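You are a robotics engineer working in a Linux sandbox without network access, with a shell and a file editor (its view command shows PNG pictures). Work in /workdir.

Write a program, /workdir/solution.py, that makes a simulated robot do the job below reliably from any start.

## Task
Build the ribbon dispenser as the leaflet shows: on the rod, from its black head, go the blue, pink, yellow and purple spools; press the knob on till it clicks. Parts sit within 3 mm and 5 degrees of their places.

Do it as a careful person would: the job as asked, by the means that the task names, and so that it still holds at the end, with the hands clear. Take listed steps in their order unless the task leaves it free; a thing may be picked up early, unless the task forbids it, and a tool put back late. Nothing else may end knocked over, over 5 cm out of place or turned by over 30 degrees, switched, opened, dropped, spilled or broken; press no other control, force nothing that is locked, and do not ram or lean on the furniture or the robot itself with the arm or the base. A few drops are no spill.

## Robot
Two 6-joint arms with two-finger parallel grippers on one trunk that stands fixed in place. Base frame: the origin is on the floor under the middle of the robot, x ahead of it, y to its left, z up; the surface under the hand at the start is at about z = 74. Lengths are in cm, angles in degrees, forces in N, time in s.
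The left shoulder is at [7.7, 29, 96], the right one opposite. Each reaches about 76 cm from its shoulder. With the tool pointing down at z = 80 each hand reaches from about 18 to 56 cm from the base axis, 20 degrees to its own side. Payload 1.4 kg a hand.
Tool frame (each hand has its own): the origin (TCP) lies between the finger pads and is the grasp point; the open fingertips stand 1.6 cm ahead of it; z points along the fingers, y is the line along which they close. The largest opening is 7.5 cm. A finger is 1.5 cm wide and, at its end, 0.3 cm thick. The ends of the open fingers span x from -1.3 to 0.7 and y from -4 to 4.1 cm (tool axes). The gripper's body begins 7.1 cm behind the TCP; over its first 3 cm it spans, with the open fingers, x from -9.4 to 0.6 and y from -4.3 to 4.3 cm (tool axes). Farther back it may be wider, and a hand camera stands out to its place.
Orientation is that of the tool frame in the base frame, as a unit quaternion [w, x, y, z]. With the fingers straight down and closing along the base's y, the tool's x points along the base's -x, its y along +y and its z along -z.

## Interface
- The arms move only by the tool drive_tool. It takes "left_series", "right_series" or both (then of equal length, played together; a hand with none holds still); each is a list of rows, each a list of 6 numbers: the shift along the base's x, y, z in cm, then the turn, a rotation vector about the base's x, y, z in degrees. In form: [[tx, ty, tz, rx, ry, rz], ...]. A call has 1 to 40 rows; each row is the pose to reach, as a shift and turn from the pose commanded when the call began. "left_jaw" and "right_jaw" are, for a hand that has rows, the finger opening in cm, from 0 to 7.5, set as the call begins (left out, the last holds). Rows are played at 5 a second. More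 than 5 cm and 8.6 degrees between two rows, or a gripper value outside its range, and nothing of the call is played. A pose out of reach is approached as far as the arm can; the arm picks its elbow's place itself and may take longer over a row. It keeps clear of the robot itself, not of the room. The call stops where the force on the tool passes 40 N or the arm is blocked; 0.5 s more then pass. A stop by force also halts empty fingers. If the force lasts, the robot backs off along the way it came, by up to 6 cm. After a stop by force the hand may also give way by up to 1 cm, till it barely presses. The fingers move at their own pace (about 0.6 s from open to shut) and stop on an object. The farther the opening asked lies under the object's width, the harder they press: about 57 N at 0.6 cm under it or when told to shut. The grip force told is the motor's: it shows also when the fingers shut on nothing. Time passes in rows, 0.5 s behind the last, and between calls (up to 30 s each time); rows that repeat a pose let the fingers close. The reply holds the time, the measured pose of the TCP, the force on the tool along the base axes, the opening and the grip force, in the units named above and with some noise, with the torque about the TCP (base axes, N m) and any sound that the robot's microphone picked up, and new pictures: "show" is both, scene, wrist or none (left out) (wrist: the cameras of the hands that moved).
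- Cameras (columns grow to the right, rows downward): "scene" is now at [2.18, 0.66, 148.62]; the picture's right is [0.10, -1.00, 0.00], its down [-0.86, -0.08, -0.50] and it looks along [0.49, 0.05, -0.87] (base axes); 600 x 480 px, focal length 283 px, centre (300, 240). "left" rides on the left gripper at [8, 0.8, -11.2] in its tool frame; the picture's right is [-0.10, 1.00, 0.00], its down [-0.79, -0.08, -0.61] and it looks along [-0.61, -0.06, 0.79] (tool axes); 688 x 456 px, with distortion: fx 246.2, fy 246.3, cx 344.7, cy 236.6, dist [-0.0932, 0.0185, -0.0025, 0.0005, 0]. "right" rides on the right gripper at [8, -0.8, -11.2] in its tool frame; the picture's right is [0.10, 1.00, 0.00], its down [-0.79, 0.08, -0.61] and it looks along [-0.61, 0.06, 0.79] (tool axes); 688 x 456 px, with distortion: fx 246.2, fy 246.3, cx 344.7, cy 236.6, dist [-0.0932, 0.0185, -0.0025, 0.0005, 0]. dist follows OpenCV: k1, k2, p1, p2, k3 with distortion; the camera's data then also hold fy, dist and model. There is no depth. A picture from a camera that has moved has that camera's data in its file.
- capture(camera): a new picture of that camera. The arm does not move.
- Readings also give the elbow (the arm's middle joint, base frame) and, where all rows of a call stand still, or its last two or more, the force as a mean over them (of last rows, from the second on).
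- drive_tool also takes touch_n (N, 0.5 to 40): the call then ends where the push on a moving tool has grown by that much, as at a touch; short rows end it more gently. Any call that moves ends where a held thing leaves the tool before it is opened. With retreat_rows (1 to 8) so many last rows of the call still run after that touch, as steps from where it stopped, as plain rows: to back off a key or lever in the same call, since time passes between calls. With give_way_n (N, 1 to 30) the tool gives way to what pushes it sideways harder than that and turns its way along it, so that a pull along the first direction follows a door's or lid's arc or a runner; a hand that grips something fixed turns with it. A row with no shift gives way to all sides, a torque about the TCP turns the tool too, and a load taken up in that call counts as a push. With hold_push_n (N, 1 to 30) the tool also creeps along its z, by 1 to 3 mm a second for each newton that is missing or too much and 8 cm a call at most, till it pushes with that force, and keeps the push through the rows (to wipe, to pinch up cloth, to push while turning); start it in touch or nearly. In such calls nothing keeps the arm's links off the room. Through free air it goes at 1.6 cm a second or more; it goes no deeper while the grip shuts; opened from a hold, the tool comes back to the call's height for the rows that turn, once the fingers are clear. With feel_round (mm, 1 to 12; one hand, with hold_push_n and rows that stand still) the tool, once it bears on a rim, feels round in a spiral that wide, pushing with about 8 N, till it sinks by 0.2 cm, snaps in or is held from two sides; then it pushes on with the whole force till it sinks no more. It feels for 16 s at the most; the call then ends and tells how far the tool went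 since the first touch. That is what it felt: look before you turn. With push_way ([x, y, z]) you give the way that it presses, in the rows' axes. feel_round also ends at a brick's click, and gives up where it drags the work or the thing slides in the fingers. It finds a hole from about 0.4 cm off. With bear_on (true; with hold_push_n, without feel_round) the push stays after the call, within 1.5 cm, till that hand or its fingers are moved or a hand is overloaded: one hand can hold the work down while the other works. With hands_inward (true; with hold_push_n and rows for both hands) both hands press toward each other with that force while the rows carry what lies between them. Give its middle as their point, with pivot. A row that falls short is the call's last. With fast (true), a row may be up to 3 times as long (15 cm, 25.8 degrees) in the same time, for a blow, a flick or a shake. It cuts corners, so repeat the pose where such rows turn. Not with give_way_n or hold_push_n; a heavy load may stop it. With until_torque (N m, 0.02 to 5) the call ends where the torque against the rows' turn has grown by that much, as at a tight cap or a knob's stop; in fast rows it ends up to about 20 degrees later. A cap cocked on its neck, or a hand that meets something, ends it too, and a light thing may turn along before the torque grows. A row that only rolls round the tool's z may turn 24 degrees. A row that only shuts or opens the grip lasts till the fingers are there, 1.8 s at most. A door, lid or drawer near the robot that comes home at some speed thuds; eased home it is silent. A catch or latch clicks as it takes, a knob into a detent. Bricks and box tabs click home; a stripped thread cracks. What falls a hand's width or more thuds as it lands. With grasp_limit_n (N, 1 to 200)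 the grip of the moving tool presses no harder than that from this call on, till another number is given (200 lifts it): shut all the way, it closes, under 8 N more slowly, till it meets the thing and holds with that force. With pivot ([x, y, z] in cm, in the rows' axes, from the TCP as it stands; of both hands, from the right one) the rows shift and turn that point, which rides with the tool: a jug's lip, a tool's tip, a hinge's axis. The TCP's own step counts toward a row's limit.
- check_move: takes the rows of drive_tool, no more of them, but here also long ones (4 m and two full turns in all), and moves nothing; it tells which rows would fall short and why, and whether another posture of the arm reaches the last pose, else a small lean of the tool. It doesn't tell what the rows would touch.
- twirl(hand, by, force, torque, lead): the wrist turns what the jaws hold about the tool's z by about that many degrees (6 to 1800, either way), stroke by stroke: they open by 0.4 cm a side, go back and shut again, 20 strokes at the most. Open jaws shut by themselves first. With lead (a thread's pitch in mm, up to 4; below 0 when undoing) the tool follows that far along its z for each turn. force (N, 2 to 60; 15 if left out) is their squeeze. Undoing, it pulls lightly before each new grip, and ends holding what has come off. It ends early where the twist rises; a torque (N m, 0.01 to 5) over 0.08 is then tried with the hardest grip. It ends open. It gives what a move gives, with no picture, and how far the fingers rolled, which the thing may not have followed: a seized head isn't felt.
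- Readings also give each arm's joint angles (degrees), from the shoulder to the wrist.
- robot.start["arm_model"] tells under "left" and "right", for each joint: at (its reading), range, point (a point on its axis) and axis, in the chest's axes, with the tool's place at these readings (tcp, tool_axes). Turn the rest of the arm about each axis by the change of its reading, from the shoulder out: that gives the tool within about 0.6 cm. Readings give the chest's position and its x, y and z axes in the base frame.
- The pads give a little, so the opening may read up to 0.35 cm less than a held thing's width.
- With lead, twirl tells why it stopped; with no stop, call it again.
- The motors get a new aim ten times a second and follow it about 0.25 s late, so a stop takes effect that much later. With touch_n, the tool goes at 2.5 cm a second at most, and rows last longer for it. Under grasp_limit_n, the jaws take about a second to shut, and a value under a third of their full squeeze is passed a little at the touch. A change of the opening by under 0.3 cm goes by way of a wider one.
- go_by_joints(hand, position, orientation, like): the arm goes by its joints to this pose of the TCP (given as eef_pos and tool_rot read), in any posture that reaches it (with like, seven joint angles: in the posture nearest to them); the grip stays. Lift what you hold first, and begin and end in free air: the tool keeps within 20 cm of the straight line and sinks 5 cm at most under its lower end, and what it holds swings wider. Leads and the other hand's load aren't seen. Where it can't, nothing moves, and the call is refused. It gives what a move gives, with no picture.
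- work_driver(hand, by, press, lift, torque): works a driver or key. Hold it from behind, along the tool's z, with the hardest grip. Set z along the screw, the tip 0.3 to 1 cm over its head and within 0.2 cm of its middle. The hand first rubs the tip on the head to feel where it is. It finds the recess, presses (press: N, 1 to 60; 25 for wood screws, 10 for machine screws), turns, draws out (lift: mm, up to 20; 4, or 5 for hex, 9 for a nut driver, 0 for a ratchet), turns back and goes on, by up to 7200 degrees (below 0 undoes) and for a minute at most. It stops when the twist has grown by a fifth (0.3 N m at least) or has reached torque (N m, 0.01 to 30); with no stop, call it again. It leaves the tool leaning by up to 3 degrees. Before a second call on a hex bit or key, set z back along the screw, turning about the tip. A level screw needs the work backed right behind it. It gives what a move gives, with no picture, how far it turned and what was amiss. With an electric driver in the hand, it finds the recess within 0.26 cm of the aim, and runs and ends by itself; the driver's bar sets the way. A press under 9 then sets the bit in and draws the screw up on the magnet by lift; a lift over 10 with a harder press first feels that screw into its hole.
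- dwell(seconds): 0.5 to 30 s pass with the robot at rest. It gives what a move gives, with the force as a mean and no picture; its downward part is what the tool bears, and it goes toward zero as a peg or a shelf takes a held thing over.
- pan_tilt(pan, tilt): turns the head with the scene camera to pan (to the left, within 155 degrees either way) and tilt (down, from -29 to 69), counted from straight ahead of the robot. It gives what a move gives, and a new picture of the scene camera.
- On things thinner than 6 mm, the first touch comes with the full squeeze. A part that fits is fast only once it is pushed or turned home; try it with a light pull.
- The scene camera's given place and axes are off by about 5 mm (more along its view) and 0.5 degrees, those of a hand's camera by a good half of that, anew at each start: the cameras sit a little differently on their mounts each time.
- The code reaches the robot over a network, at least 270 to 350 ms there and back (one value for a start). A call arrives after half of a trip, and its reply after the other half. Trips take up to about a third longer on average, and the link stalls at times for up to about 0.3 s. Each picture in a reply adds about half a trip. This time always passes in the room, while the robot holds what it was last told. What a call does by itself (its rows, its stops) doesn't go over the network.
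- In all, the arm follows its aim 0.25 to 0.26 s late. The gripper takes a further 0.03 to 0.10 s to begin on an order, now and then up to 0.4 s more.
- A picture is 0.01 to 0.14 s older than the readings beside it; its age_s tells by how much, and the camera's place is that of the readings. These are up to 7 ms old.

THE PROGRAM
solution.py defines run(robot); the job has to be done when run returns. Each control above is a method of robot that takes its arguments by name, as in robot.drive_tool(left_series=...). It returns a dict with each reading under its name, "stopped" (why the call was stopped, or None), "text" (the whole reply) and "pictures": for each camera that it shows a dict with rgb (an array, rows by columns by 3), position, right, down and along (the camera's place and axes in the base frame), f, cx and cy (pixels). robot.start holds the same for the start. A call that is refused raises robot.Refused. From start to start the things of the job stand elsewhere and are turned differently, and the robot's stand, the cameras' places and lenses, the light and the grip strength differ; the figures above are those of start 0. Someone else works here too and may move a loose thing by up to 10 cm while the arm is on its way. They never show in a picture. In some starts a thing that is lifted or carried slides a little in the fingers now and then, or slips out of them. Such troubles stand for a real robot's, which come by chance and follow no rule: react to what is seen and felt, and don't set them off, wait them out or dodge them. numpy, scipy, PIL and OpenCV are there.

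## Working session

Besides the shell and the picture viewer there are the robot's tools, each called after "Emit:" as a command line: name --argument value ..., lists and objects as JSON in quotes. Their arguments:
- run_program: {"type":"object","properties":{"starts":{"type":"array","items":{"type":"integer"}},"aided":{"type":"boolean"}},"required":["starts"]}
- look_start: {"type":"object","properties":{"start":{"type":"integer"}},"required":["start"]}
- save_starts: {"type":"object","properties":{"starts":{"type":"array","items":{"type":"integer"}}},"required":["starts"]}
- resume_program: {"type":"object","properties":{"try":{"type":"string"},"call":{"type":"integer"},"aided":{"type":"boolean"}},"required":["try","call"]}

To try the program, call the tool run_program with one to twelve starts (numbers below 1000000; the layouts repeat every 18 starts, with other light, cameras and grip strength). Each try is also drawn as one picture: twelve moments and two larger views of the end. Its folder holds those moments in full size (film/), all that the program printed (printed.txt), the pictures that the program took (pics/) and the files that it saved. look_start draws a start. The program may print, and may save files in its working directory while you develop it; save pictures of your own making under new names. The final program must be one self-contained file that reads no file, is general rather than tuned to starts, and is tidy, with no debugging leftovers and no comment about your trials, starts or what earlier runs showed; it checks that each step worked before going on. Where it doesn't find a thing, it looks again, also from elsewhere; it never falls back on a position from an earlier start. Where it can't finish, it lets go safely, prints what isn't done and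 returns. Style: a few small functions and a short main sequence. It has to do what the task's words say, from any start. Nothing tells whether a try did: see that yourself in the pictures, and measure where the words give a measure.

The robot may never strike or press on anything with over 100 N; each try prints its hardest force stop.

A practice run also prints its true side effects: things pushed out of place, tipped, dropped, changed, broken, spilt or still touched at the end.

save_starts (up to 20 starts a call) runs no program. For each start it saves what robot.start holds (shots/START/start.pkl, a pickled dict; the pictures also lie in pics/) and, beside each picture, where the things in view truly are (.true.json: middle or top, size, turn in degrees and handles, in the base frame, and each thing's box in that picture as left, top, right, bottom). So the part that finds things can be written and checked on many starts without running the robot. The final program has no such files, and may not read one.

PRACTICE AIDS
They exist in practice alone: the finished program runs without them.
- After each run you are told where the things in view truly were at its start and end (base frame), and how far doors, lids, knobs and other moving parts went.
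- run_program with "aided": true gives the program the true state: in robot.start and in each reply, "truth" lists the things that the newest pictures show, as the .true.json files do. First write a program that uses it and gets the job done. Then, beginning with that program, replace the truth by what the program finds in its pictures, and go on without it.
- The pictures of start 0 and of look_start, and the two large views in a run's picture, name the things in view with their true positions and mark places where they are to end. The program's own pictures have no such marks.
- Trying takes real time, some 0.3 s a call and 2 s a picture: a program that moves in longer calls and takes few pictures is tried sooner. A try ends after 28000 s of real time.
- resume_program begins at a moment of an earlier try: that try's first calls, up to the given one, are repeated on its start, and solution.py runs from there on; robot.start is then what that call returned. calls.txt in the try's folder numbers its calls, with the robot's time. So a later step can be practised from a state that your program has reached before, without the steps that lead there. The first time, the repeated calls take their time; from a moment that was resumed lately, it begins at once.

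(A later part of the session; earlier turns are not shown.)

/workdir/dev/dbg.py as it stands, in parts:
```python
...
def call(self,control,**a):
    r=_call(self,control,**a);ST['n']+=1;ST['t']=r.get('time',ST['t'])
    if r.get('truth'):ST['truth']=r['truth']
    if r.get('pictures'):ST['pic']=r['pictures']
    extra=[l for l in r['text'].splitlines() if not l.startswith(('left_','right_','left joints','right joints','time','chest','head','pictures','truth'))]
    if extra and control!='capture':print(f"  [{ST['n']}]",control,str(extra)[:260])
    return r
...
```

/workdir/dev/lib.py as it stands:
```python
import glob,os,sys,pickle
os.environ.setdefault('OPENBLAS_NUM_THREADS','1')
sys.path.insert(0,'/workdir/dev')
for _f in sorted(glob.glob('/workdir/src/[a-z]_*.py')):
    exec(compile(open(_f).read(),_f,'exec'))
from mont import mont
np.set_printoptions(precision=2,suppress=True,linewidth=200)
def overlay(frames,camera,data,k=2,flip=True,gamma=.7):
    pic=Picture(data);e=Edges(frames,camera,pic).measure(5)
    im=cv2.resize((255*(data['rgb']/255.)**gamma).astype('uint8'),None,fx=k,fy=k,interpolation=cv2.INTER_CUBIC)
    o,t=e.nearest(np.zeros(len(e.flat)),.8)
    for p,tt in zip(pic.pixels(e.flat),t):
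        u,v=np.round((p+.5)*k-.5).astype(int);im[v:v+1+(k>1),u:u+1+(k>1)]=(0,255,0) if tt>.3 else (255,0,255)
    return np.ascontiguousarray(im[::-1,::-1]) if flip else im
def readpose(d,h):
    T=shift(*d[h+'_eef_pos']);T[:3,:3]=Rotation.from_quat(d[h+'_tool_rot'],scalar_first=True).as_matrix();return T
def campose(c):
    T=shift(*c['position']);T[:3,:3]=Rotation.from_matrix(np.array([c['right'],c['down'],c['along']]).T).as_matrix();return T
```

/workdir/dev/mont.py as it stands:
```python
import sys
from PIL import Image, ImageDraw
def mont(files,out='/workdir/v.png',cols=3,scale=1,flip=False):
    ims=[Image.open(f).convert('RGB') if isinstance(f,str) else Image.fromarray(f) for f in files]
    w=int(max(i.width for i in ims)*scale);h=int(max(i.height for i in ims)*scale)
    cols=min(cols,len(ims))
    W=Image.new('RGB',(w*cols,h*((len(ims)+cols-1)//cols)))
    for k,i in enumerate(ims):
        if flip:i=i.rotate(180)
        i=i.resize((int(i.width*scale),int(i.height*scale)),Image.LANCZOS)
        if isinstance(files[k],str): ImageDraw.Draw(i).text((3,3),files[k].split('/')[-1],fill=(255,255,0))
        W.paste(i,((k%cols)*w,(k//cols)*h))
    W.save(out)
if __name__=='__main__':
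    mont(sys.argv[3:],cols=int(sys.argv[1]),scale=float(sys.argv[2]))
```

Emit:
run_program --starts '[24,27,29,30]' --aided true

```text
start 24: the program ran to its end; ended at 365 s after 107 calls; force stops 1, the hardest at 52 N; side effects: none; picture: runs/036_start24/film.png
truly, at the start (base frame, cm): dispenser upright middle [40.0, 21.5, 80.0], turned -90.0 degrees; dispenser upright middle [40.0, 27.5, 80.0], turned -90.0 degrees; blue ribbon spool middle [41.0, -20.0, 75.9], turned -90.0 degrees; pink ribbon spool middle [32.5, -11.0, 75.9], turned -90.0 degrees; yellow ribbon spool middle [41.0, -11.0, 75.9], turned -90.0 degrees; purple ribbon spool middle [32.5, -20.0, 75.9], turned -90.0 degrees; steel spool rod middle [30.7, 28.1, 76.6], turned 0.0 degrees; dispenser handle middle [30.5, 7.0, 75.2], turned -90.0 degrees; red rod knob middle [30.5, -5.0, 75.5], turned -90.0 degrees; ribbon project board middle [36.5, 5.0, 75.5], turned -90.0 degrees; dispenser base middle [40.0, 5.0, 76.1], turned -90.0 degrees; dispenser leaflet middle [59.9, 4.7, 87.3], turned -93.0 degrees; red napkin middle [31.4, -44.5, 75.7], its own corners [[37.9, -34.8, 74.5], [33.7, -41.4, 74.0], [23.7, -54.0, 74.1], [35.9, -43.3, 77.8]], 28% lying open
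truly, at the end (base frame, cm): dispenser upright middle [40.0, 21.5, 80.0], turned -90.0 degrees; dispenser upright middle [38.3, 32.0, 75.1], turned 2.0 degrees; blue ribbon spool middle [41.0, -20.0, 75.9], turned -90.0 degrees; pink ribbon spool middle [32.5, -11.0, 75.9], turned -90.0 degrees; yellow ribbon spool middle [41.0, -11.0, 75.9], turned -90.0 degrees; purple ribbon spool middle [32.5, -20.0, 75.9], turned -90.0 degrees; steel spool rod middle [30.7, 28.1, 76.6], turned 0.0 degrees; dispenser handle middle [30.5, 7.0, 75.2], turned -90.0 degrees; red rod knob middle [30.5, -5.0, 75.5], turned -90.0 degrees; red napkin middle [31.4, -44.5, 75.7], its own corners [[37.9, -34.8, 74.5], [33.7, -41.4, 74.0], [23.7, -54.0, 74.1], [35.9, -43.3, 77.8]], 28% lying open; folded cream t-shirt middle [52.3, -44.3, 77.1], turned -89.0 degrees; folded cream t-shirt middle [51.6, -43.8, 75.0], turned -91.0 degrees; ribbon project board middle [36.5, 5.0, 75.5], turned -90.0 degrees

start 27: the program ran to its end; ended at 1015 s after 350 calls; force stops 1, the hardest at 44 N; side effects: none; picture: runs/036_start27/film.png
truly, at the start (base frame, cm): dispenser upright middle [50.0, 21.5, 80.0], turned -90.0 degrees; dispenser upright middle [50.0, 27.5, 80.0], turned -90.0 degrees; blue ribbon spool middle [51.0, -20.0, 75.9], turned -90.0 degrees; pink ribbon spool middle [42.5, -11.0, 75.9], turned -90.0 degrees; yellow ribbon spool middle [51.0, -11.0, 75.9], turned -90.0 degrees; purple ribbon spool middle [42.5, -20.0, 75.9], turned -90.0 degrees; steel spool rod middle [40.7, 28.1, 76.6], turned 0.0 degrees; dispenser handle middle [40.5, 7.0, 75.2], turned -90.0 degrees; red rod knob middle [40.5, -5.0, 75.5], turned -90.0 degrees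; ribbon project board middle [46.5, 5.0, 75.5], turned -90.0 degrees; dispenser base middle [50.0, 5.0, 76.1], turned -90.0 degrees; dispenser leaflet middle [71.3, 9.3, 87.3], turned -91.0 degrees; red napkin middle [41.4, -44.5, 75.7], its own corners [[47.9, -34.8, 74.5], [43.7, -41.4, 74.0], [33.7, -54.0, 74.1], [45.9, -43.3, 77.8]], 28% lying open
truly, at the end (base frame, cm): dispenser upright middle [50.1, 21.4, 80.0], turned -90.0 degrees; dispenser upright middle [33.0, 21.2, 76.5], turned -30.0 degrees; blue ribbon spool middle [51.1, -20.1, 75.9], turned -90.0 degrees; pink ribbon spool middle [42.6, -11.1, 75.9], turned -90.0 degrees; yellow ribbon spool middle [51.1, -11.1, 75.9], turned -90.0 degrees; purple ribbon spool middle [42.6, -20.1, 75.9], turned -90.0 degrees; steel spool rod middle [40.8, 28.0, 76.6], turned 0.0 degrees; dispenser handle middle [33.6, 8.8, 74.6], turned -81.0 degrees; red rod knob middle [40.6, -5.1, 75.5], turned -90.0 degrees; red napkin middle [41.4, -44.5, 75.7], its own corners [[47.9, -34.8, 74.5], [43.7, -41.4, 74.0], [33.7, -54.0, 74.1], [45.9, -43.3, 77.8]], 28% lying open; dispenser base middle [45.4, 14.6, 76.1], turned -180.0 degrees; folded cream t-shirt middle [62.3, -44.3, 77.1], turned -89.0 degrees; folded cream t-shirt middle [61.6, -43.8, 75.0], turned -91.0 degrees

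start 29: the program ran to its end; ended at 1435 s after 419 calls; force stops 0; side effects: none; picture: runs/036_start29/film.png
truly, at the start (base frame, cm): dispenser upright middle [50.0, 26.5, 80.0], turned -90.0 degrees; dispenser upright middle [50.0, 32.5, 80.0], turned -90.0 degrees; blue ribbon spool middle [51.0, -15.0, 75.9], turned -90.0 degrees; pink ribbon spool middle [42.5, -6.0, 75.9], turned -90.0 degrees; yellow ribbon spool middle [51.0, -6.0, 75.9], turned -90.0 degrees; purple ribbon spool middle [42.5, -15.0, 75.9], turned -90.0 degrees; steel spool rod middle [40.7, 33.1, 76.6], turned 0.0 degrees; dispenser handle middle [40.5, 12.0, 75.2], turned -90.0 degrees; red rod knob middle [40.5, 0.0, 75.5], turned -90.0 degrees; red napkin middle [41.4, -39.5, 75.7], its own corners [[48.0, -29.8, 74.5], [43.7, -36.4, 74.0], [33.7, -49.0, 74.1], [45.9, -38.3, 77.8]], 28% lying open; ribbon project board middle [46.5, 10.0, 75.5], turned -90.0 degrees; dispenser base middle [50.0, 10.0, 76.1], turned -90.0 degrees; folded cream t-shirt middle [62.3, -39.3, 77.1], turned -89.0 degrees; folded cream t-shirt middle [61.7, -38.8, 75.0], turned -91.0 degrees; dispenser leaflet middle [70.0, 21.0, 87.3], turned -90.0 degrees
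truly, at the end (base frame, cm): dispenser upright middle [32.5, 33.7, 76.5], turned 177.0 degrees; dispenser upright middle [50.1, 3.8, 80.6], turned -91.0 degrees; blue ribbon spool middle [51.1, -15.1, 75.9], turned -90.0 degrees; pink ribbon spool middle [42.6, -6.1, 75.9], turned -90.0 degrees; yellow ribbon spool middle [51.1, -6.1, 75.9], turned -90.0 degrees; purple ribbon spool middle [42.6, -15.1, 75.9], turned -90.0 degrees; steel spool rod middle [40.8, 33.1, 76.6], turned 0.0 degrees; dispenser handle middle [40.6, 11.9, 75.2], turned -90.0 degrees; red rod knob middle [40.6, -0.1, 75.5], turned -90.0 degrees; red napkin middle [41.4, -39.5, 75.7], its own corners [[48.0, -29.8, 74.5], [43.7, -36.4, 74.0], [33.7, -49.0, 74.1], [45.9, -38.3, 77.8]], 28% lying open; folded cream t-shirt middle [62.3, -39.3, 77.1], turned -89.0 degrees; folded cream t-shirt middle [61.7, -38.8, 75.0], turned -91.0 degrees; ribbon project board middle [46.6, 9.9, 75.5], turned -90.0 degrees

start 30: the program ran to its end; ended at 497 s after 134 calls; force stops 0; side effects: none; picture: runs/036_start30/film.png
truly, at the start (base frame, cm): dispenser upright middle [50.0, 16.5, 80.0], turned -90.0 degrees; dispenser upright middle [50.0, 22.5, 80.0], turned -90.0 degrees; blue ribbon spool middle [51.0, -25.0, 75.9], turned -90.0 degrees; pink ribbon spool middle [42.5, -16.0, 75.9], turned -90.0 degrees; yellow ribbon spool middle [51.0, -16.0, 75.9], turned -90.0 degrees; purple ribbon spool middle [42.5, -25.0, 75.9], turned -90.0 degrees; steel spool rod middle [40.7, 23.1, 76.6], turned 0.0 degrees; dispenser handle middle [40.5, 2.0, 75.2], turned -90.0 degrees; red rod knob middle [40.5, -10.0, 75.5], turned -90.0 degrees; red napkin middle [41.4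, -49.5, 75.7], its own corners [[47.9, -39.8, 74.5], [43.7, -46.4, 74.0], [33.7, -59.0, 74.1], [45.9, -48.3, 77.8]], 28% lying open; folded cream t-shirt middle [62.3, -49.3, 77.1], turned -89.0 degrees; folded cream t-shirt middle [61.6, -48.8, 75.0], turned -91.0 degrees
truly, at the end (base frame, cm): dispenser upright middle [65.8, 2.3, 78.5], turned -99.0 degrees; dispenser upright middle [50.0, -6.1, 80.6], turned 90.0 degrees; blue ribbon spool middle [51.0, -25.0, 75.9], turned -90.0 degrees; pink ribbon spool middle [42.5, -16.0, 75.9], turned -90.0 degrees; yellow ribbon spool middle [51.0, -16.0, 75.9], turned -90.0 degrees; purple ribbon spool middle [42.5, -25.0, 75.9], turned -90.0 degrees; steel spool rod middle [40.7, 23.1, 76.6], turned 0.0 degrees; dispenser handle middle [40.5, 2.0, 75.2], turned -90.0 degrees; red rod knob middle [40.5, -10.0, 75.5], turned -90.0 degrees; red napkin middle [41.4, -49.5, 75.7], its own corners [[47.9, -39.8, 74.5], [43.7, -46.4, 74.0], [33.7, -59.0, 74.1], [45.9, -48.3, 77.8]], 28% lying open; folded cream t-shirt middle [62.3, -49.3, 77.1], turned -89.0 degrees; folded cream t-shirt middle [61.6, -48.8, 75.0], turned -91.0 degrees
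```

```bash
cd /workdir && X='DROP|regrip|put_back' dev/sm 036_start24 036_start27 036_start29 036_start30 | grep -v "0 0 0 0 0 0" | cut -c1-120
```

```text
== 036_start24
53:STEP 0 survey True call 13 t87 cpu40 |
61:DROP upright 23 of 38
62: [20] drive_tool ['heard: thud']
63: [21] drive_tool ['left hand out of reach, approached as far as the arm can: row 3 (row 3: joint 4 at its end (1 is a
64: [22] drive_tool ['left hand out of reach, approached as far as the arm can: row 1 (row 1: joint 4 at its end (1 is a
65: [23] drive_tool ['left hand out of reach, approached as far as the arm can: row 1 (row 1: joint 4 at its end (1 is a
67:set_upright: the upright slipped out of the fingers
70: [25] drive_tool ['left hand out of reach, approached as far as the arm can: row 2 (row 2: joint 4 at its end (1 is a
71: [26] drive_tool ['left hand out of reach, approached as far as the arm can: row 1 (row 1: joint 4 at its end (1 is a
72: [27] drive_tool ['left hand out of reach, approached as far as the arm can: row 1 (row 1: joint 4 at its end (1 is a
73: [28] drive_tool ['left hand out of reach, approached as far as the arm can: row 1 (row 1: joint 4 at its end (1 is a
94:regrip upright 
99: FOLLOW upright 103 .26 .67 [-.08 .8 -.17 .17 -1.62 -10.51]
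111:regrip upright 
127:regrip upright 
142:set_upright: the upright cannot be taken as it must be held
150:regrip upright 
154:set_upright: the upright is no longer where it was
162:regrip upright 
166: [90] drive_tool ['stops so far: 1, the hardest at 52 N', 'stopped in row 8 (left hand): the force on the tool passe
168:set_upright: the left arm was stopped
170: [91] drive_tool ['stops so far: 1, the hardest at 52 N']
172: [92] drive_tool ['stops so far: 1, the hardest at 52 N']
174: [93] drive_tool ['stops so far: 1, the hardest at 52 N']
176: [94] drive_tool ['stops so far: 1, the hardest at 52 N']
178: [95] drive_tool ['stops so far: 1, the hardest at 52 N']
181:set_upright: there is no way to grip the upright
183: [96] drive_tool ['stops so far: 1, the hardest at 52 N']
185: [97] drive_tool ['stops so far: 1, the hardest at 52 N']
187: [98] drive_tool ['stops so far: 1, the hardest at 52 N']
189: [99] drive_tool ['stops so far: 1, the hardest at 52 N']
192:set_upright: there is no way to grip the upright
194: [100] drive_tool ['stops so far: 1, the hardest at 52 N']
196: [101] drive_tool ['stops so far: 1, the hardest at 52 N']
198: [102] drive_tool ['stops so far: 1, the hardest at 52 N']
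200: [103] drive_tool ['stops so far: 1, the hardest at 52 N']
202:STEP 1 set_upright False call 103 t360 cpu110 | 
204: [104] drive_tool ['stops so far: 1, the hardest at 52 N']
206: [105] drive_tool ['stops so far: 1, the hardest at 52 N']
208: [106] drive_tool ['stops so far: 1, the hardest at 52 N']
210: [107] drive_tool ['stops so far: 1, the hardest at 52 N']
212:Not done: the right upright, the left upright, the blue spool, the pink spool, the yellow spool, the purple spool, t
== 036_start27
55:STEP 0 survey True call 13 t90 cpu42 | 
63:DROP upright 16 of 37
64: [20] drive_tool ['heard: thud']
66:set_upright: the upright slipped out of the fingers
89:regrip upright 
195:set_upright: the upright does not go into its slot
292:set_upright: the upright does not go into its slot
295:put_back left
297: [201] l put_back 11 t623 lag [-.02 -.47 .27 -.64 .67 1.48] w.90 [0 -1 1]
397:set_upright: the upright does not go into its slot
459: [331] drive_tool ['stops so far: 1, the hardest at 44 N', 'stopped in row 4 (left hand): the force on the tool pass
461:set_upright: the left arm was stopped
463: [332] drive_tool ['stops so far: 1, the hardest at 44 N']
465: [333] drive_tool ['stops so far: 1, the hardest at 44 N']
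467: [334] drive_tool ['stops so far: 1, the hardest at 44 N']
469: [335] drive_tool ['stops so far: 1, the hardest at 44 N']
473: [336] drive_tool ['stops so far: 1, the hardest at 44 N']
476:set_upright: the left camera does not show what it should
478: [338] drive_tool ['stops so far: 1, the hardest at 44 N']
480:put_back left
481: [339] drive_tool ['stops so far: 1, the hardest at 44 N']
483: [340] drive_tool ['stops so far: 1, the hardest at 44 N']
485: [341] drive_tool ['stops so far: 1, the hardest at 44 N']
487:STEP 1 set_upright False call 341 t990 cpu129 |
489: [342] drive_tool ['stops so far: 1, the hardest at 44 N']
491:put_back left
492: [343] drive_tool ['stops so far: 1, the hardest at 44 N']
494: [344] drive_tool ['stops so far: 1, the hardest at 44 N', "stopped in row 15 (left hand): the force on the tool cha
495: [344] l put_back 15 t1000 lag [.2 .56 .99 2.75 -.9 -.63] w.90 [0 0 1]
496: [345] drive_tool ['stops so far: 1, the hardest at 44 N']
498: [346] drive_tool ['stops so far: 1, the hardest at 44 N']
500: [347] drive_tool ['stops so far: 1, the hardest at 44 N']
502: [348] drive_tool ['stops so far: 1, the hardest at 44 N']
504: [349] drive_tool ['stops so far: 1, the hardest at 44 N']
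506:Not done: the right upright, the left upright, the blue spool, the pink spool, the yellow spool, the purple spool, t
== 036_start29
56:STEP 0 survey True call 12 t83 cpu42 | 
65:DROP upright 21 of 37
66: [20] drive_tool ['heard: thud']
67: [21] drive_tool ['left hand out of reach, approached as far as the arm can: row 2 (row 2: joint 4 at its end (1 is a
68: [22] drive_tool ['left hand out of reach, approached as far as the arm can: row 1 (row 1: joint 4 at its end (1 is a
69: [23] drive_tool ['left hand out of reach, approached as far as the arm can: row 1 (row 1: joint 4 at its end (1 is a
70: [24] drive_tool ['left hand out of reach, approached as far as the arm can: row 1 (row 1: joint 4 at its end (1 is a
72:set_upright: the upright slipped out of the fingers
75: [26] drive_tool ['left hand out of reach, approached as far as the arm can: row 2 (row 2: joint 4 at its end (1 is a
76: [27] drive_tool ['left hand out of reach, approached as far as the arm can: row 1 (row 1: joint 4 at its end (1 is a
77: [28] drive_tool ['left hand out of reach, approached as far as the arm can: row 1 (row 1: joint 4 at its end (1 is a
78: [29] drive_tool ['left hand out of reach, approached as far as the arm can: row 1 (row 1: joint 4 at its end (1 is a
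108: FOLLOW upright 73 .23 .64 [.37 -.46 .03 39.28 .92 12.76]
112:regrip upright 
161:STEP 1 set_upright True call 82 t342 cpu95 peg-6.10 | L-6.1
170:DROP upright 8 of 20
172:set_upright: the upright slipped out of the fingers
187: FOLLOW upright 76 .25 .35 [-5.95 .77 -2.69 -73.15 66.84 73.18]
193: FOLLOW upright 84 .26 .55 [.22 -1.34 -.32 -8.16 -1.19 6.06]
197:regrip upright 
285:set_upright: the upright does not go into its slot
362:set_upright: the upright does not go into its slot
365:put_back left
367: [248] l put_back 11 t866 lag [-.22 .2 .05 .25 .23 -.9] w.91 [1 0 2]
439:set_upright: the upright does not go into its slot
492:set_upright: the upright does not go into its slot
545:set_upright: the upright does not go into its slot
548:put_back left
550: [408] l put_back 11 t1406 lag [.01 .08 .16 .73 .23 -.25] w.91 [0 0 0]
557:STEP 2 set_upright False call 415 t1429 cpu169 peg-6.07 | 
563:Not done: the left upright, the blue spool, the pink spool, the yellow spool, the purple spool, the spools' spacing,
== 036_start30
51:STEP 0 survey True call 11 t74 cpu37 | 
59:DROP upright 24 of 36
60: [18] drive_tool ['heard: thud']
61: [19] drive_tool ["left hand out of reach, approached as far as the arm can: row 3 (row 3: the arm can't take that po
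63:set_upright: the upright slipped out of the fingers
66: [23] drive_tool ["left hand out of reach, approached as far as the arm can: row 2 (row 2: the arm can't take that po
67: [24] drive_tool ["left hand out of reach, approached as far as the arm can: row 1 (row 1: the arm can't take that po
68: [25] drive_tool ["left hand out of reach, approached as far as the arm can: row 1 (row 1: the arm can't take that po
69: [26] drive_tool ["left hand out of reach, approached as far as the arm can: row 1 (row 1: the arm can't take that po
88:regrip upright 
140:STEP 1 set_upright True call 79 t307 cpu85 peg-6.10 | R-6.1
150:DROP upright 15 of 20
152:set_upright: the upright slipped out of the fingers
189: FOLLOW upright 34 .28 .57 [-2.27 62.02 -3.25 -100.94 -47.08 -79.12]
199:set_upright: there is no way to grip the upright
207:set_upright: there is no way to grip the upright
214:set_upright: there is no way to grip the upright
221:set_upright: there is no way to grip the upright
228:set_upright: there is no way to grip the upright
234:STEP 2 set_upright False call 130 t491 cpu142 peg-6.16 | 
240:Not done: the left upright, the blue spool, the pink spool, the yellow spool, the purple spool, the spools' spacing,
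```

```bash
cd /workdir && sed -i "s/'pictures','truth'))/'pictures','truth','stops so'))/" dev/dbg.py; cat > dev/q <<'E'
#!/bin/bash
# q RUN from to: log without moves
/workdir/dev/lg "$@" | grep -vE " (drive|grip) [0-9]+ t|stops so far[^,]*, [^,]*$|^watch|^recover|out of reach, app" | cut -c1-${W:-135}
E
chmod +x dev/q; dev/q 036_start24 76 168; python3 dev/mont.py 3 0.37 $(ls runs/036_start24/o00[3-9]* | awk 'NR%3==1' | head -9)
```

```text
set_upright upright
find upright
spot camera upright
 False .10 [-36.58 -5.4 -1074.6 0 0 -.04]
spot_fallen upright 
 .39 [13.46 8.73 4.13 -60.28 -95.45 85.38] [.39, .37, .37, .36]
 [34] look l [.05 .11 -.03 .79 .39 0] boar 175/.73 base 157/.75
spot_fallen upright 
 .52 [13.95 8.9 3.14 82.35 -48.24 -49.34] [.52, .52, .52, .51]
 [36] look l [.06 -.03 -.03 -.37 -.2 -.01] boar 272/.78 base 286/.84
spot_fallen upright 
 .52 [6.13 4.76 2.87 54.31 88.01 89.58] [.52, .51, .51, .51]
regrip upright 
pick upright 
 [38] look l [0 .11 -.01 .09 -.2 -.1] boar 174/.73 base 198/.90 upri 137/.55
 FOLLOW upright 103 .26 .67 [-.08 .8 -.17 .17 -1.62 -10.51]
 [40] look l [.02 -.03 -.02 -.07 0 -.1] boar 145/.74 base 265/.85 upri 103/.67
 [45] look l [-.16 -.36 0 -.35 .08 -.06] boar 199/.68 base 225/.84 upri 102/.56
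 [47] look l [.03 .02 -.03 -.07 .07 .04] boar 197/.63 base 193/.85 upri 85/.60
 miss uprigh [.03 -.14 .05 -.36 .06 -.22]
regrip upright 
pick upright 
 [52] look l [.02 .16 -.01 -.25 -.09 .2] boar 199/.77 base 195/.86 upri 137/.60
 [54] look l [.01 -.07 -.03 .04 .14 -.2] boar 137/.83 base 86/.86 upri 137/.55
 [58] look l [.02 .06 .03 .1 -.08 .1] boar 163/.75 base 128/.86 upri 142/.58
 [60] look l [.01 -.08 -.02 0 -.09 -.02] boar 150/.79 base 104/.86 upri 136/.69
 miss uprigh [.03 .11 .01 .05 -.09 -.02]
regrip upright 
pick upright 
 [65] look l [-.1 .03 .04 .03 .15 -.01] boar 195/.77 base 196/.84 upri 137/.60
 [67] look l [.08 -.12 0 -.09 .02 -.09] boar 139/.81 base 84/.85 upri 138/.54
 [70] look l [-.01 .08 .02 -.05 -.12 .08] boar 161/.76 base 118/.86 upri 139/.60
 [72] look l [0 .02 -.05 .01 .03 -.02] boar 147/.80 base 100/.86 upri 136/.71
 miss uprigh [.05 .01 .07 -.03 -.45 .05]
set_upright: the upright cannot be taken as it must be held
set_upright upright
regrip upright 
pick upright 
 [82] look l [-.05 .03 .08 -.02 0 -.01] boar 197/.77 base 195/.84 upri 49/.35
set_upright: the upright is no longer where it was
set_upright upright
regrip upright 
pick upright 
 [89] look l [-.08 .05 -.03 .18 -.01 .12] boar 202/.75 base 188/.86 upri 50/.33
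 [90] drive_tool ['stops so far: 1, the hardest at 52 N', 'stopped in row 8 (left hand): the force on the tool passed its limit at 52 N
set_upright: the left arm was stopped
```

View /workdir/v.png

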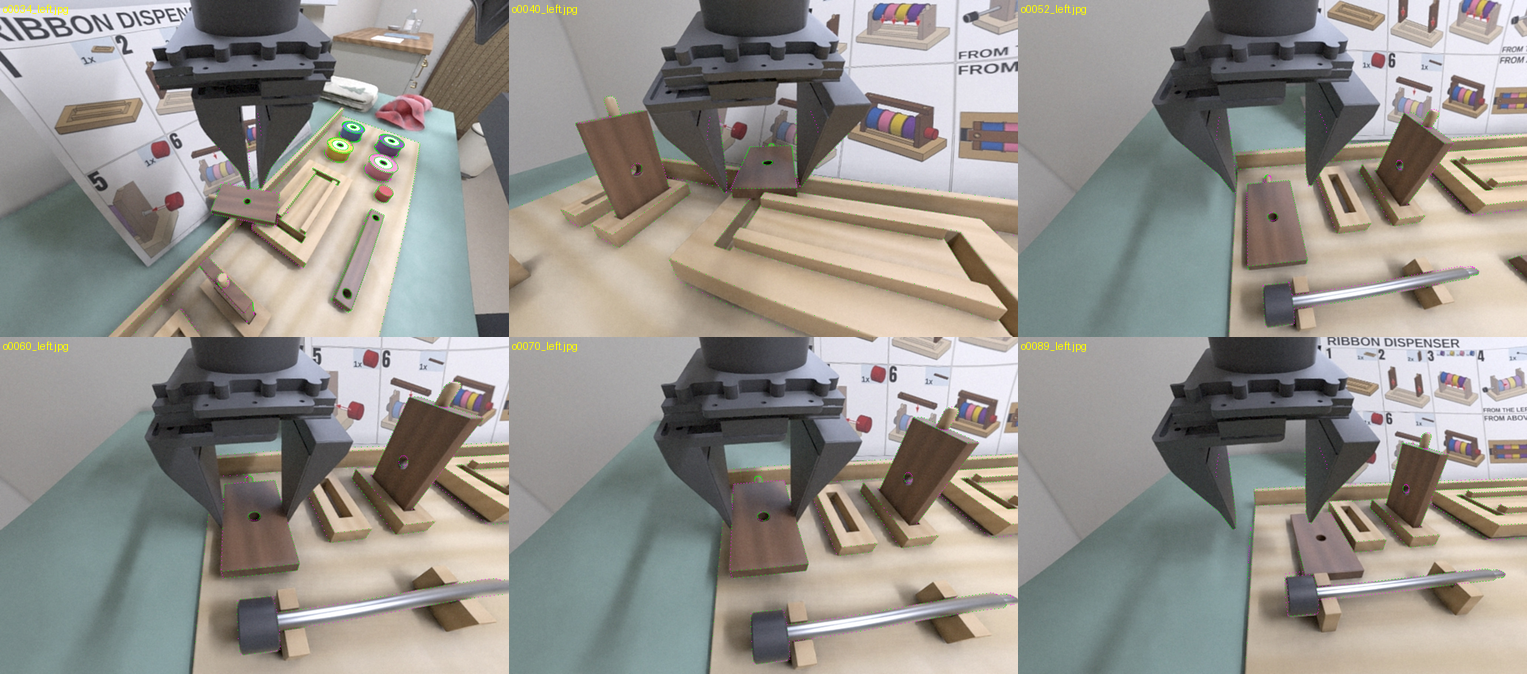

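```bash
cd /workdir && dev/lg 036_start29 218 262 | cut -c1-130; python3 dev/mont.py 3 0.37 $(ls runs/036_start29/o01[2-5]* | tail -n +5 | head -9)
```

```text
 [122] l drive 11 t487 lag [.07 .03 .06 -.12 -.05 -.15] w2.60 [0 -1 0]
 [123] l grip 2 t489 lag [.04 .01 .04 -.05 -.06 -.17] w.91 [0 0 0]
 [125] l drive 51 t502 lag [-.18 -.12 .02 -.41 .58 0] w.91 [0 0 0]
 [126] look l [-.04 .08 .19 .04 .33 -.04] boar 221/.79 base 247/.82 upri 53/.53
watch right 
 [128] r drive 41 t515 lag [-.04 -.07 -.1 -.68 -.13 -.05] w.68 [-1 -1 0]
 [129] look r [-.02 -.3 -.17 -.4 -.05 .03] boar 145/.75 base 220/.79 base 220/.79 upri 44/.60
 [130] l drive 12 t519 lag [-.2 .1 -.17 .11 .34 .05] w.91 [1 0 0]
 [131] look l [-.03 -.13 -.04 .11 -.06 -.38] boar 234/.81 base 271/.82 upri 53/.58
 [132] look r [-.01 .01 -.01 0 -.02 .02] boar 142/.75 base 219/.79 left 0/.00 upri 50/.75
 miss uprigh [.33 0 .22 -.22 -.7 .24]
 [133] l drive 10 t523 lag [-.04 -.02 -.02 .17 .29 -.14] w.91 [1 0 -1]
 [134] look l [.02 .16 0 -.06 .01 .36] boar 224/.81 base 255/.85 upri 55/.62
 [135] look r [0 -.01 -.01 -.01 0 .01] boar 143/.74 base 221/.78 left 0/.00 upri 51/.70
 miss uprigh [.09 -.19 .03 -.26 -.56 -.29]
 [136] l drive 13 t528 lag [.01 0 .05 -.34 -.02 .18] w.91 [1 0 -1]
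 [137] look l [-.02 -.1 .03 0 0 -.25] boar 218/.78 base 245/.87 upri 53/.64
 [138] look r [-.01 .01 -.01 .01 0 .01] boar 146/.75 base 214/.80 left 0/.00 upri 50/.62
 miss uprigh [-.01 .14 -.07 .36 -.05 -.05]
 [139] l drive 10 t533 lag [.04 -.2 .08 -.4 -.06 -.11] w.91 [-1 0 1]
 [140] look l [.02 .09 .03 -.01 -.07 .25] boar 217/.79 base 247/.87 upri 53/.60
 [141] look r [0 -.01 -.01 -.09 -.04 -.01] boar 146/.75 base 215/.79 left 0/.00 upri 50/.65
 miss uprigh [-.06 .14 -.1 .43 -.09 -.27]
 [142] l drive 10 t537 lag [.08 .05 .06 -.16 -.07 .02] w.91 [0 -1 -2]
 [143] look l [-.04 -.16 -.04 .01 .06 -.17] boar 215/.79 base 249/.86 upri 52/.57
 [144] look r [.01 0 -.01 -.01 0 0] boar 146/.75 base 211/.80 left 0/.00 upri 49/.64
 miss uprigh [-.05 .14 -.02 .17 .02 .04]
 [145] l drive 11 t542 lag [.19 -.09 .25 -.33 -.54 0] w.91 [0 -1 1]
 [146] l drive 33 t549 lag [.09 .27 .13 .9 -.28 .41] w.91 [1 2 0]
 [147] l drive 10 t552 lag [.08 .26 .12 .79 -.38 .35] w.91 [0 1 1]
 [148] l drive 33 t560 lag [.19 .04 .15 .19 -.53 .02] w.91 [0 -1 -1]
 [149] l drive 10 t563 lag [.15 -.06 .12 .19 -.53 .02] w.91 [1 0 0]
 [150] l drive 33 t570 lag [.42 .01 .64 .19 -1.39 .34] w.91 [-2 1 4]
 [151] l drive 10 t573 lag [.52 -.07 .65 -.32 -1.9 .34] w.91 [1 0 5]
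 [152] look r [-.04 .03 0 -.01 .05 0] boar 147/.75 base 212/.81 base 212/.81 upri 41/.67
 [153] l drive 13 t577 lag [-.02 -.02 .03 -.19 .19 -.11] w.91 [1 -1 -1]
 [154] look l [-.04 -.07 .01 .01 .12 -.32] boar 223/.80 base 257/.86 upri 50/.61
 [155] look r [-.02 .02 -.01 -.07 .06 -.03] boar 145/.76 base 214/.79 left 0/.00 upri 51/.66
 miss uprigh [.19 .13 -.03 .24 -.65 .17]
 [156] l drive 10 t582 lag [.02 -.07 -.01 -.09 -.02 -.24] w.91 [1 0 0]
 [157] look l [-.02 -.02 .06 -.1 -.05 .02] boar 214/.77 base 249/.87 upri 46/.59
 [158] look r [0 -.01 -.01 0 .01 -.01] boar 147/.75 base 216/.79 left 0/.00 upri 49/.66
 miss uprigh [.01 .12 -.03 .23 -.15 .13]
 [159] l drive 11 t586 lag [.23 -.1 .24 -.34 -.62 .06] w.91 [1 -1 2]
 [160] l drive 33 t594 lag [.15 .28 .28 .74 -.52 .26] w.91 [-1 1 1]
```

View /workdir/v.png

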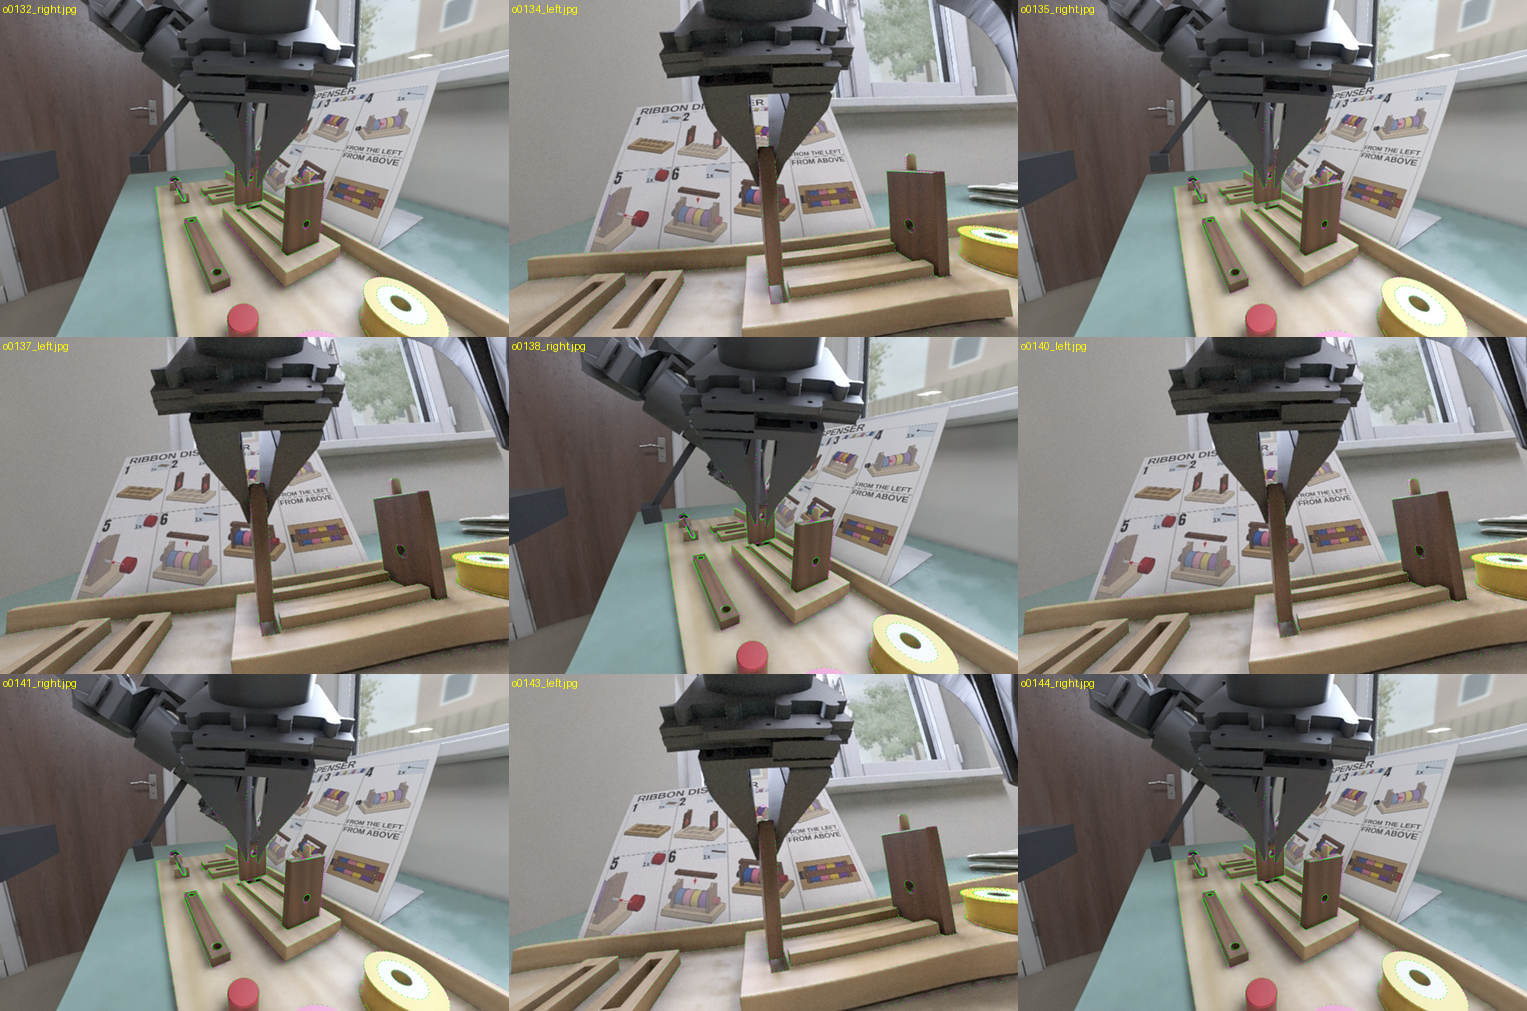

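```bash
cd /workdir && python3 dev/zoom.py 036_start29 40 126:b:0,6,4 129:b:0,6,4 144:b:0,6,3 143:b:-2,6,3 152:b:0,6,3 119:t:0,0,5; dev/q 036_start29 176 216
```

```text
set_upright upright
find upright
spot camera upright
 True .18 [8.9 15.15 2.9 69.4 -69.09 -69.04]
spot camera upright
 True .19 [3.05 15.76 .21 -.06 -.04 4.96]
 FOLLOW upright 76 .25 .35 [-5.95 .77 -2.69 -73.15 66.84 73.18]
 [100] look l [-.07 .06 .04 .22 .19 .07] boar 220/.72 base 162/.79
spot_fallen upright 
 .45 [2.4 16.05 .18 12.36 10.5 -9.4] [.45, .42, .29, .26]
 FOLLOW upright 84 .26 .55 [.22 -1.34 -.32 -8.16 -1.19 6.06]
 [102] look l [-.07 -.16 .02 .15 -.11 -.38] boar 259/.75 base 209/.80
spot_fallen upright 
 .65 [3.92 14 8.91 -179.59 5.24 1.09] [.65, .63, .22, .21]
regrip upright 
pick upright 
 [104] look l [.03 .04 .14 .1 -.32 .4] boar 171/.75 base 268/.81 upri 39/.77
 [106] look l [.11 .01 -.05 -.01 .11 -.07] boar 206/.58 base 259/.79 upri 48/.73
 [111] look l [.01 -.01 -.01 .05 .27 -.11] boar 179/.62 base 153/.78 upri 57/.56
 [113] look l [0 .01 -.01 .05 .08 -.03] boar 152/.63 base 125/.74 upri 57/.59
 miss uprigh [.02 -.01 .03 .63 -.11 -.41]
pick upright 
 [119] look l [-.02 -.06 -.18 -.53 -.91 -.08] boar 268/.60 base 58/.65 upri 86/.49
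```

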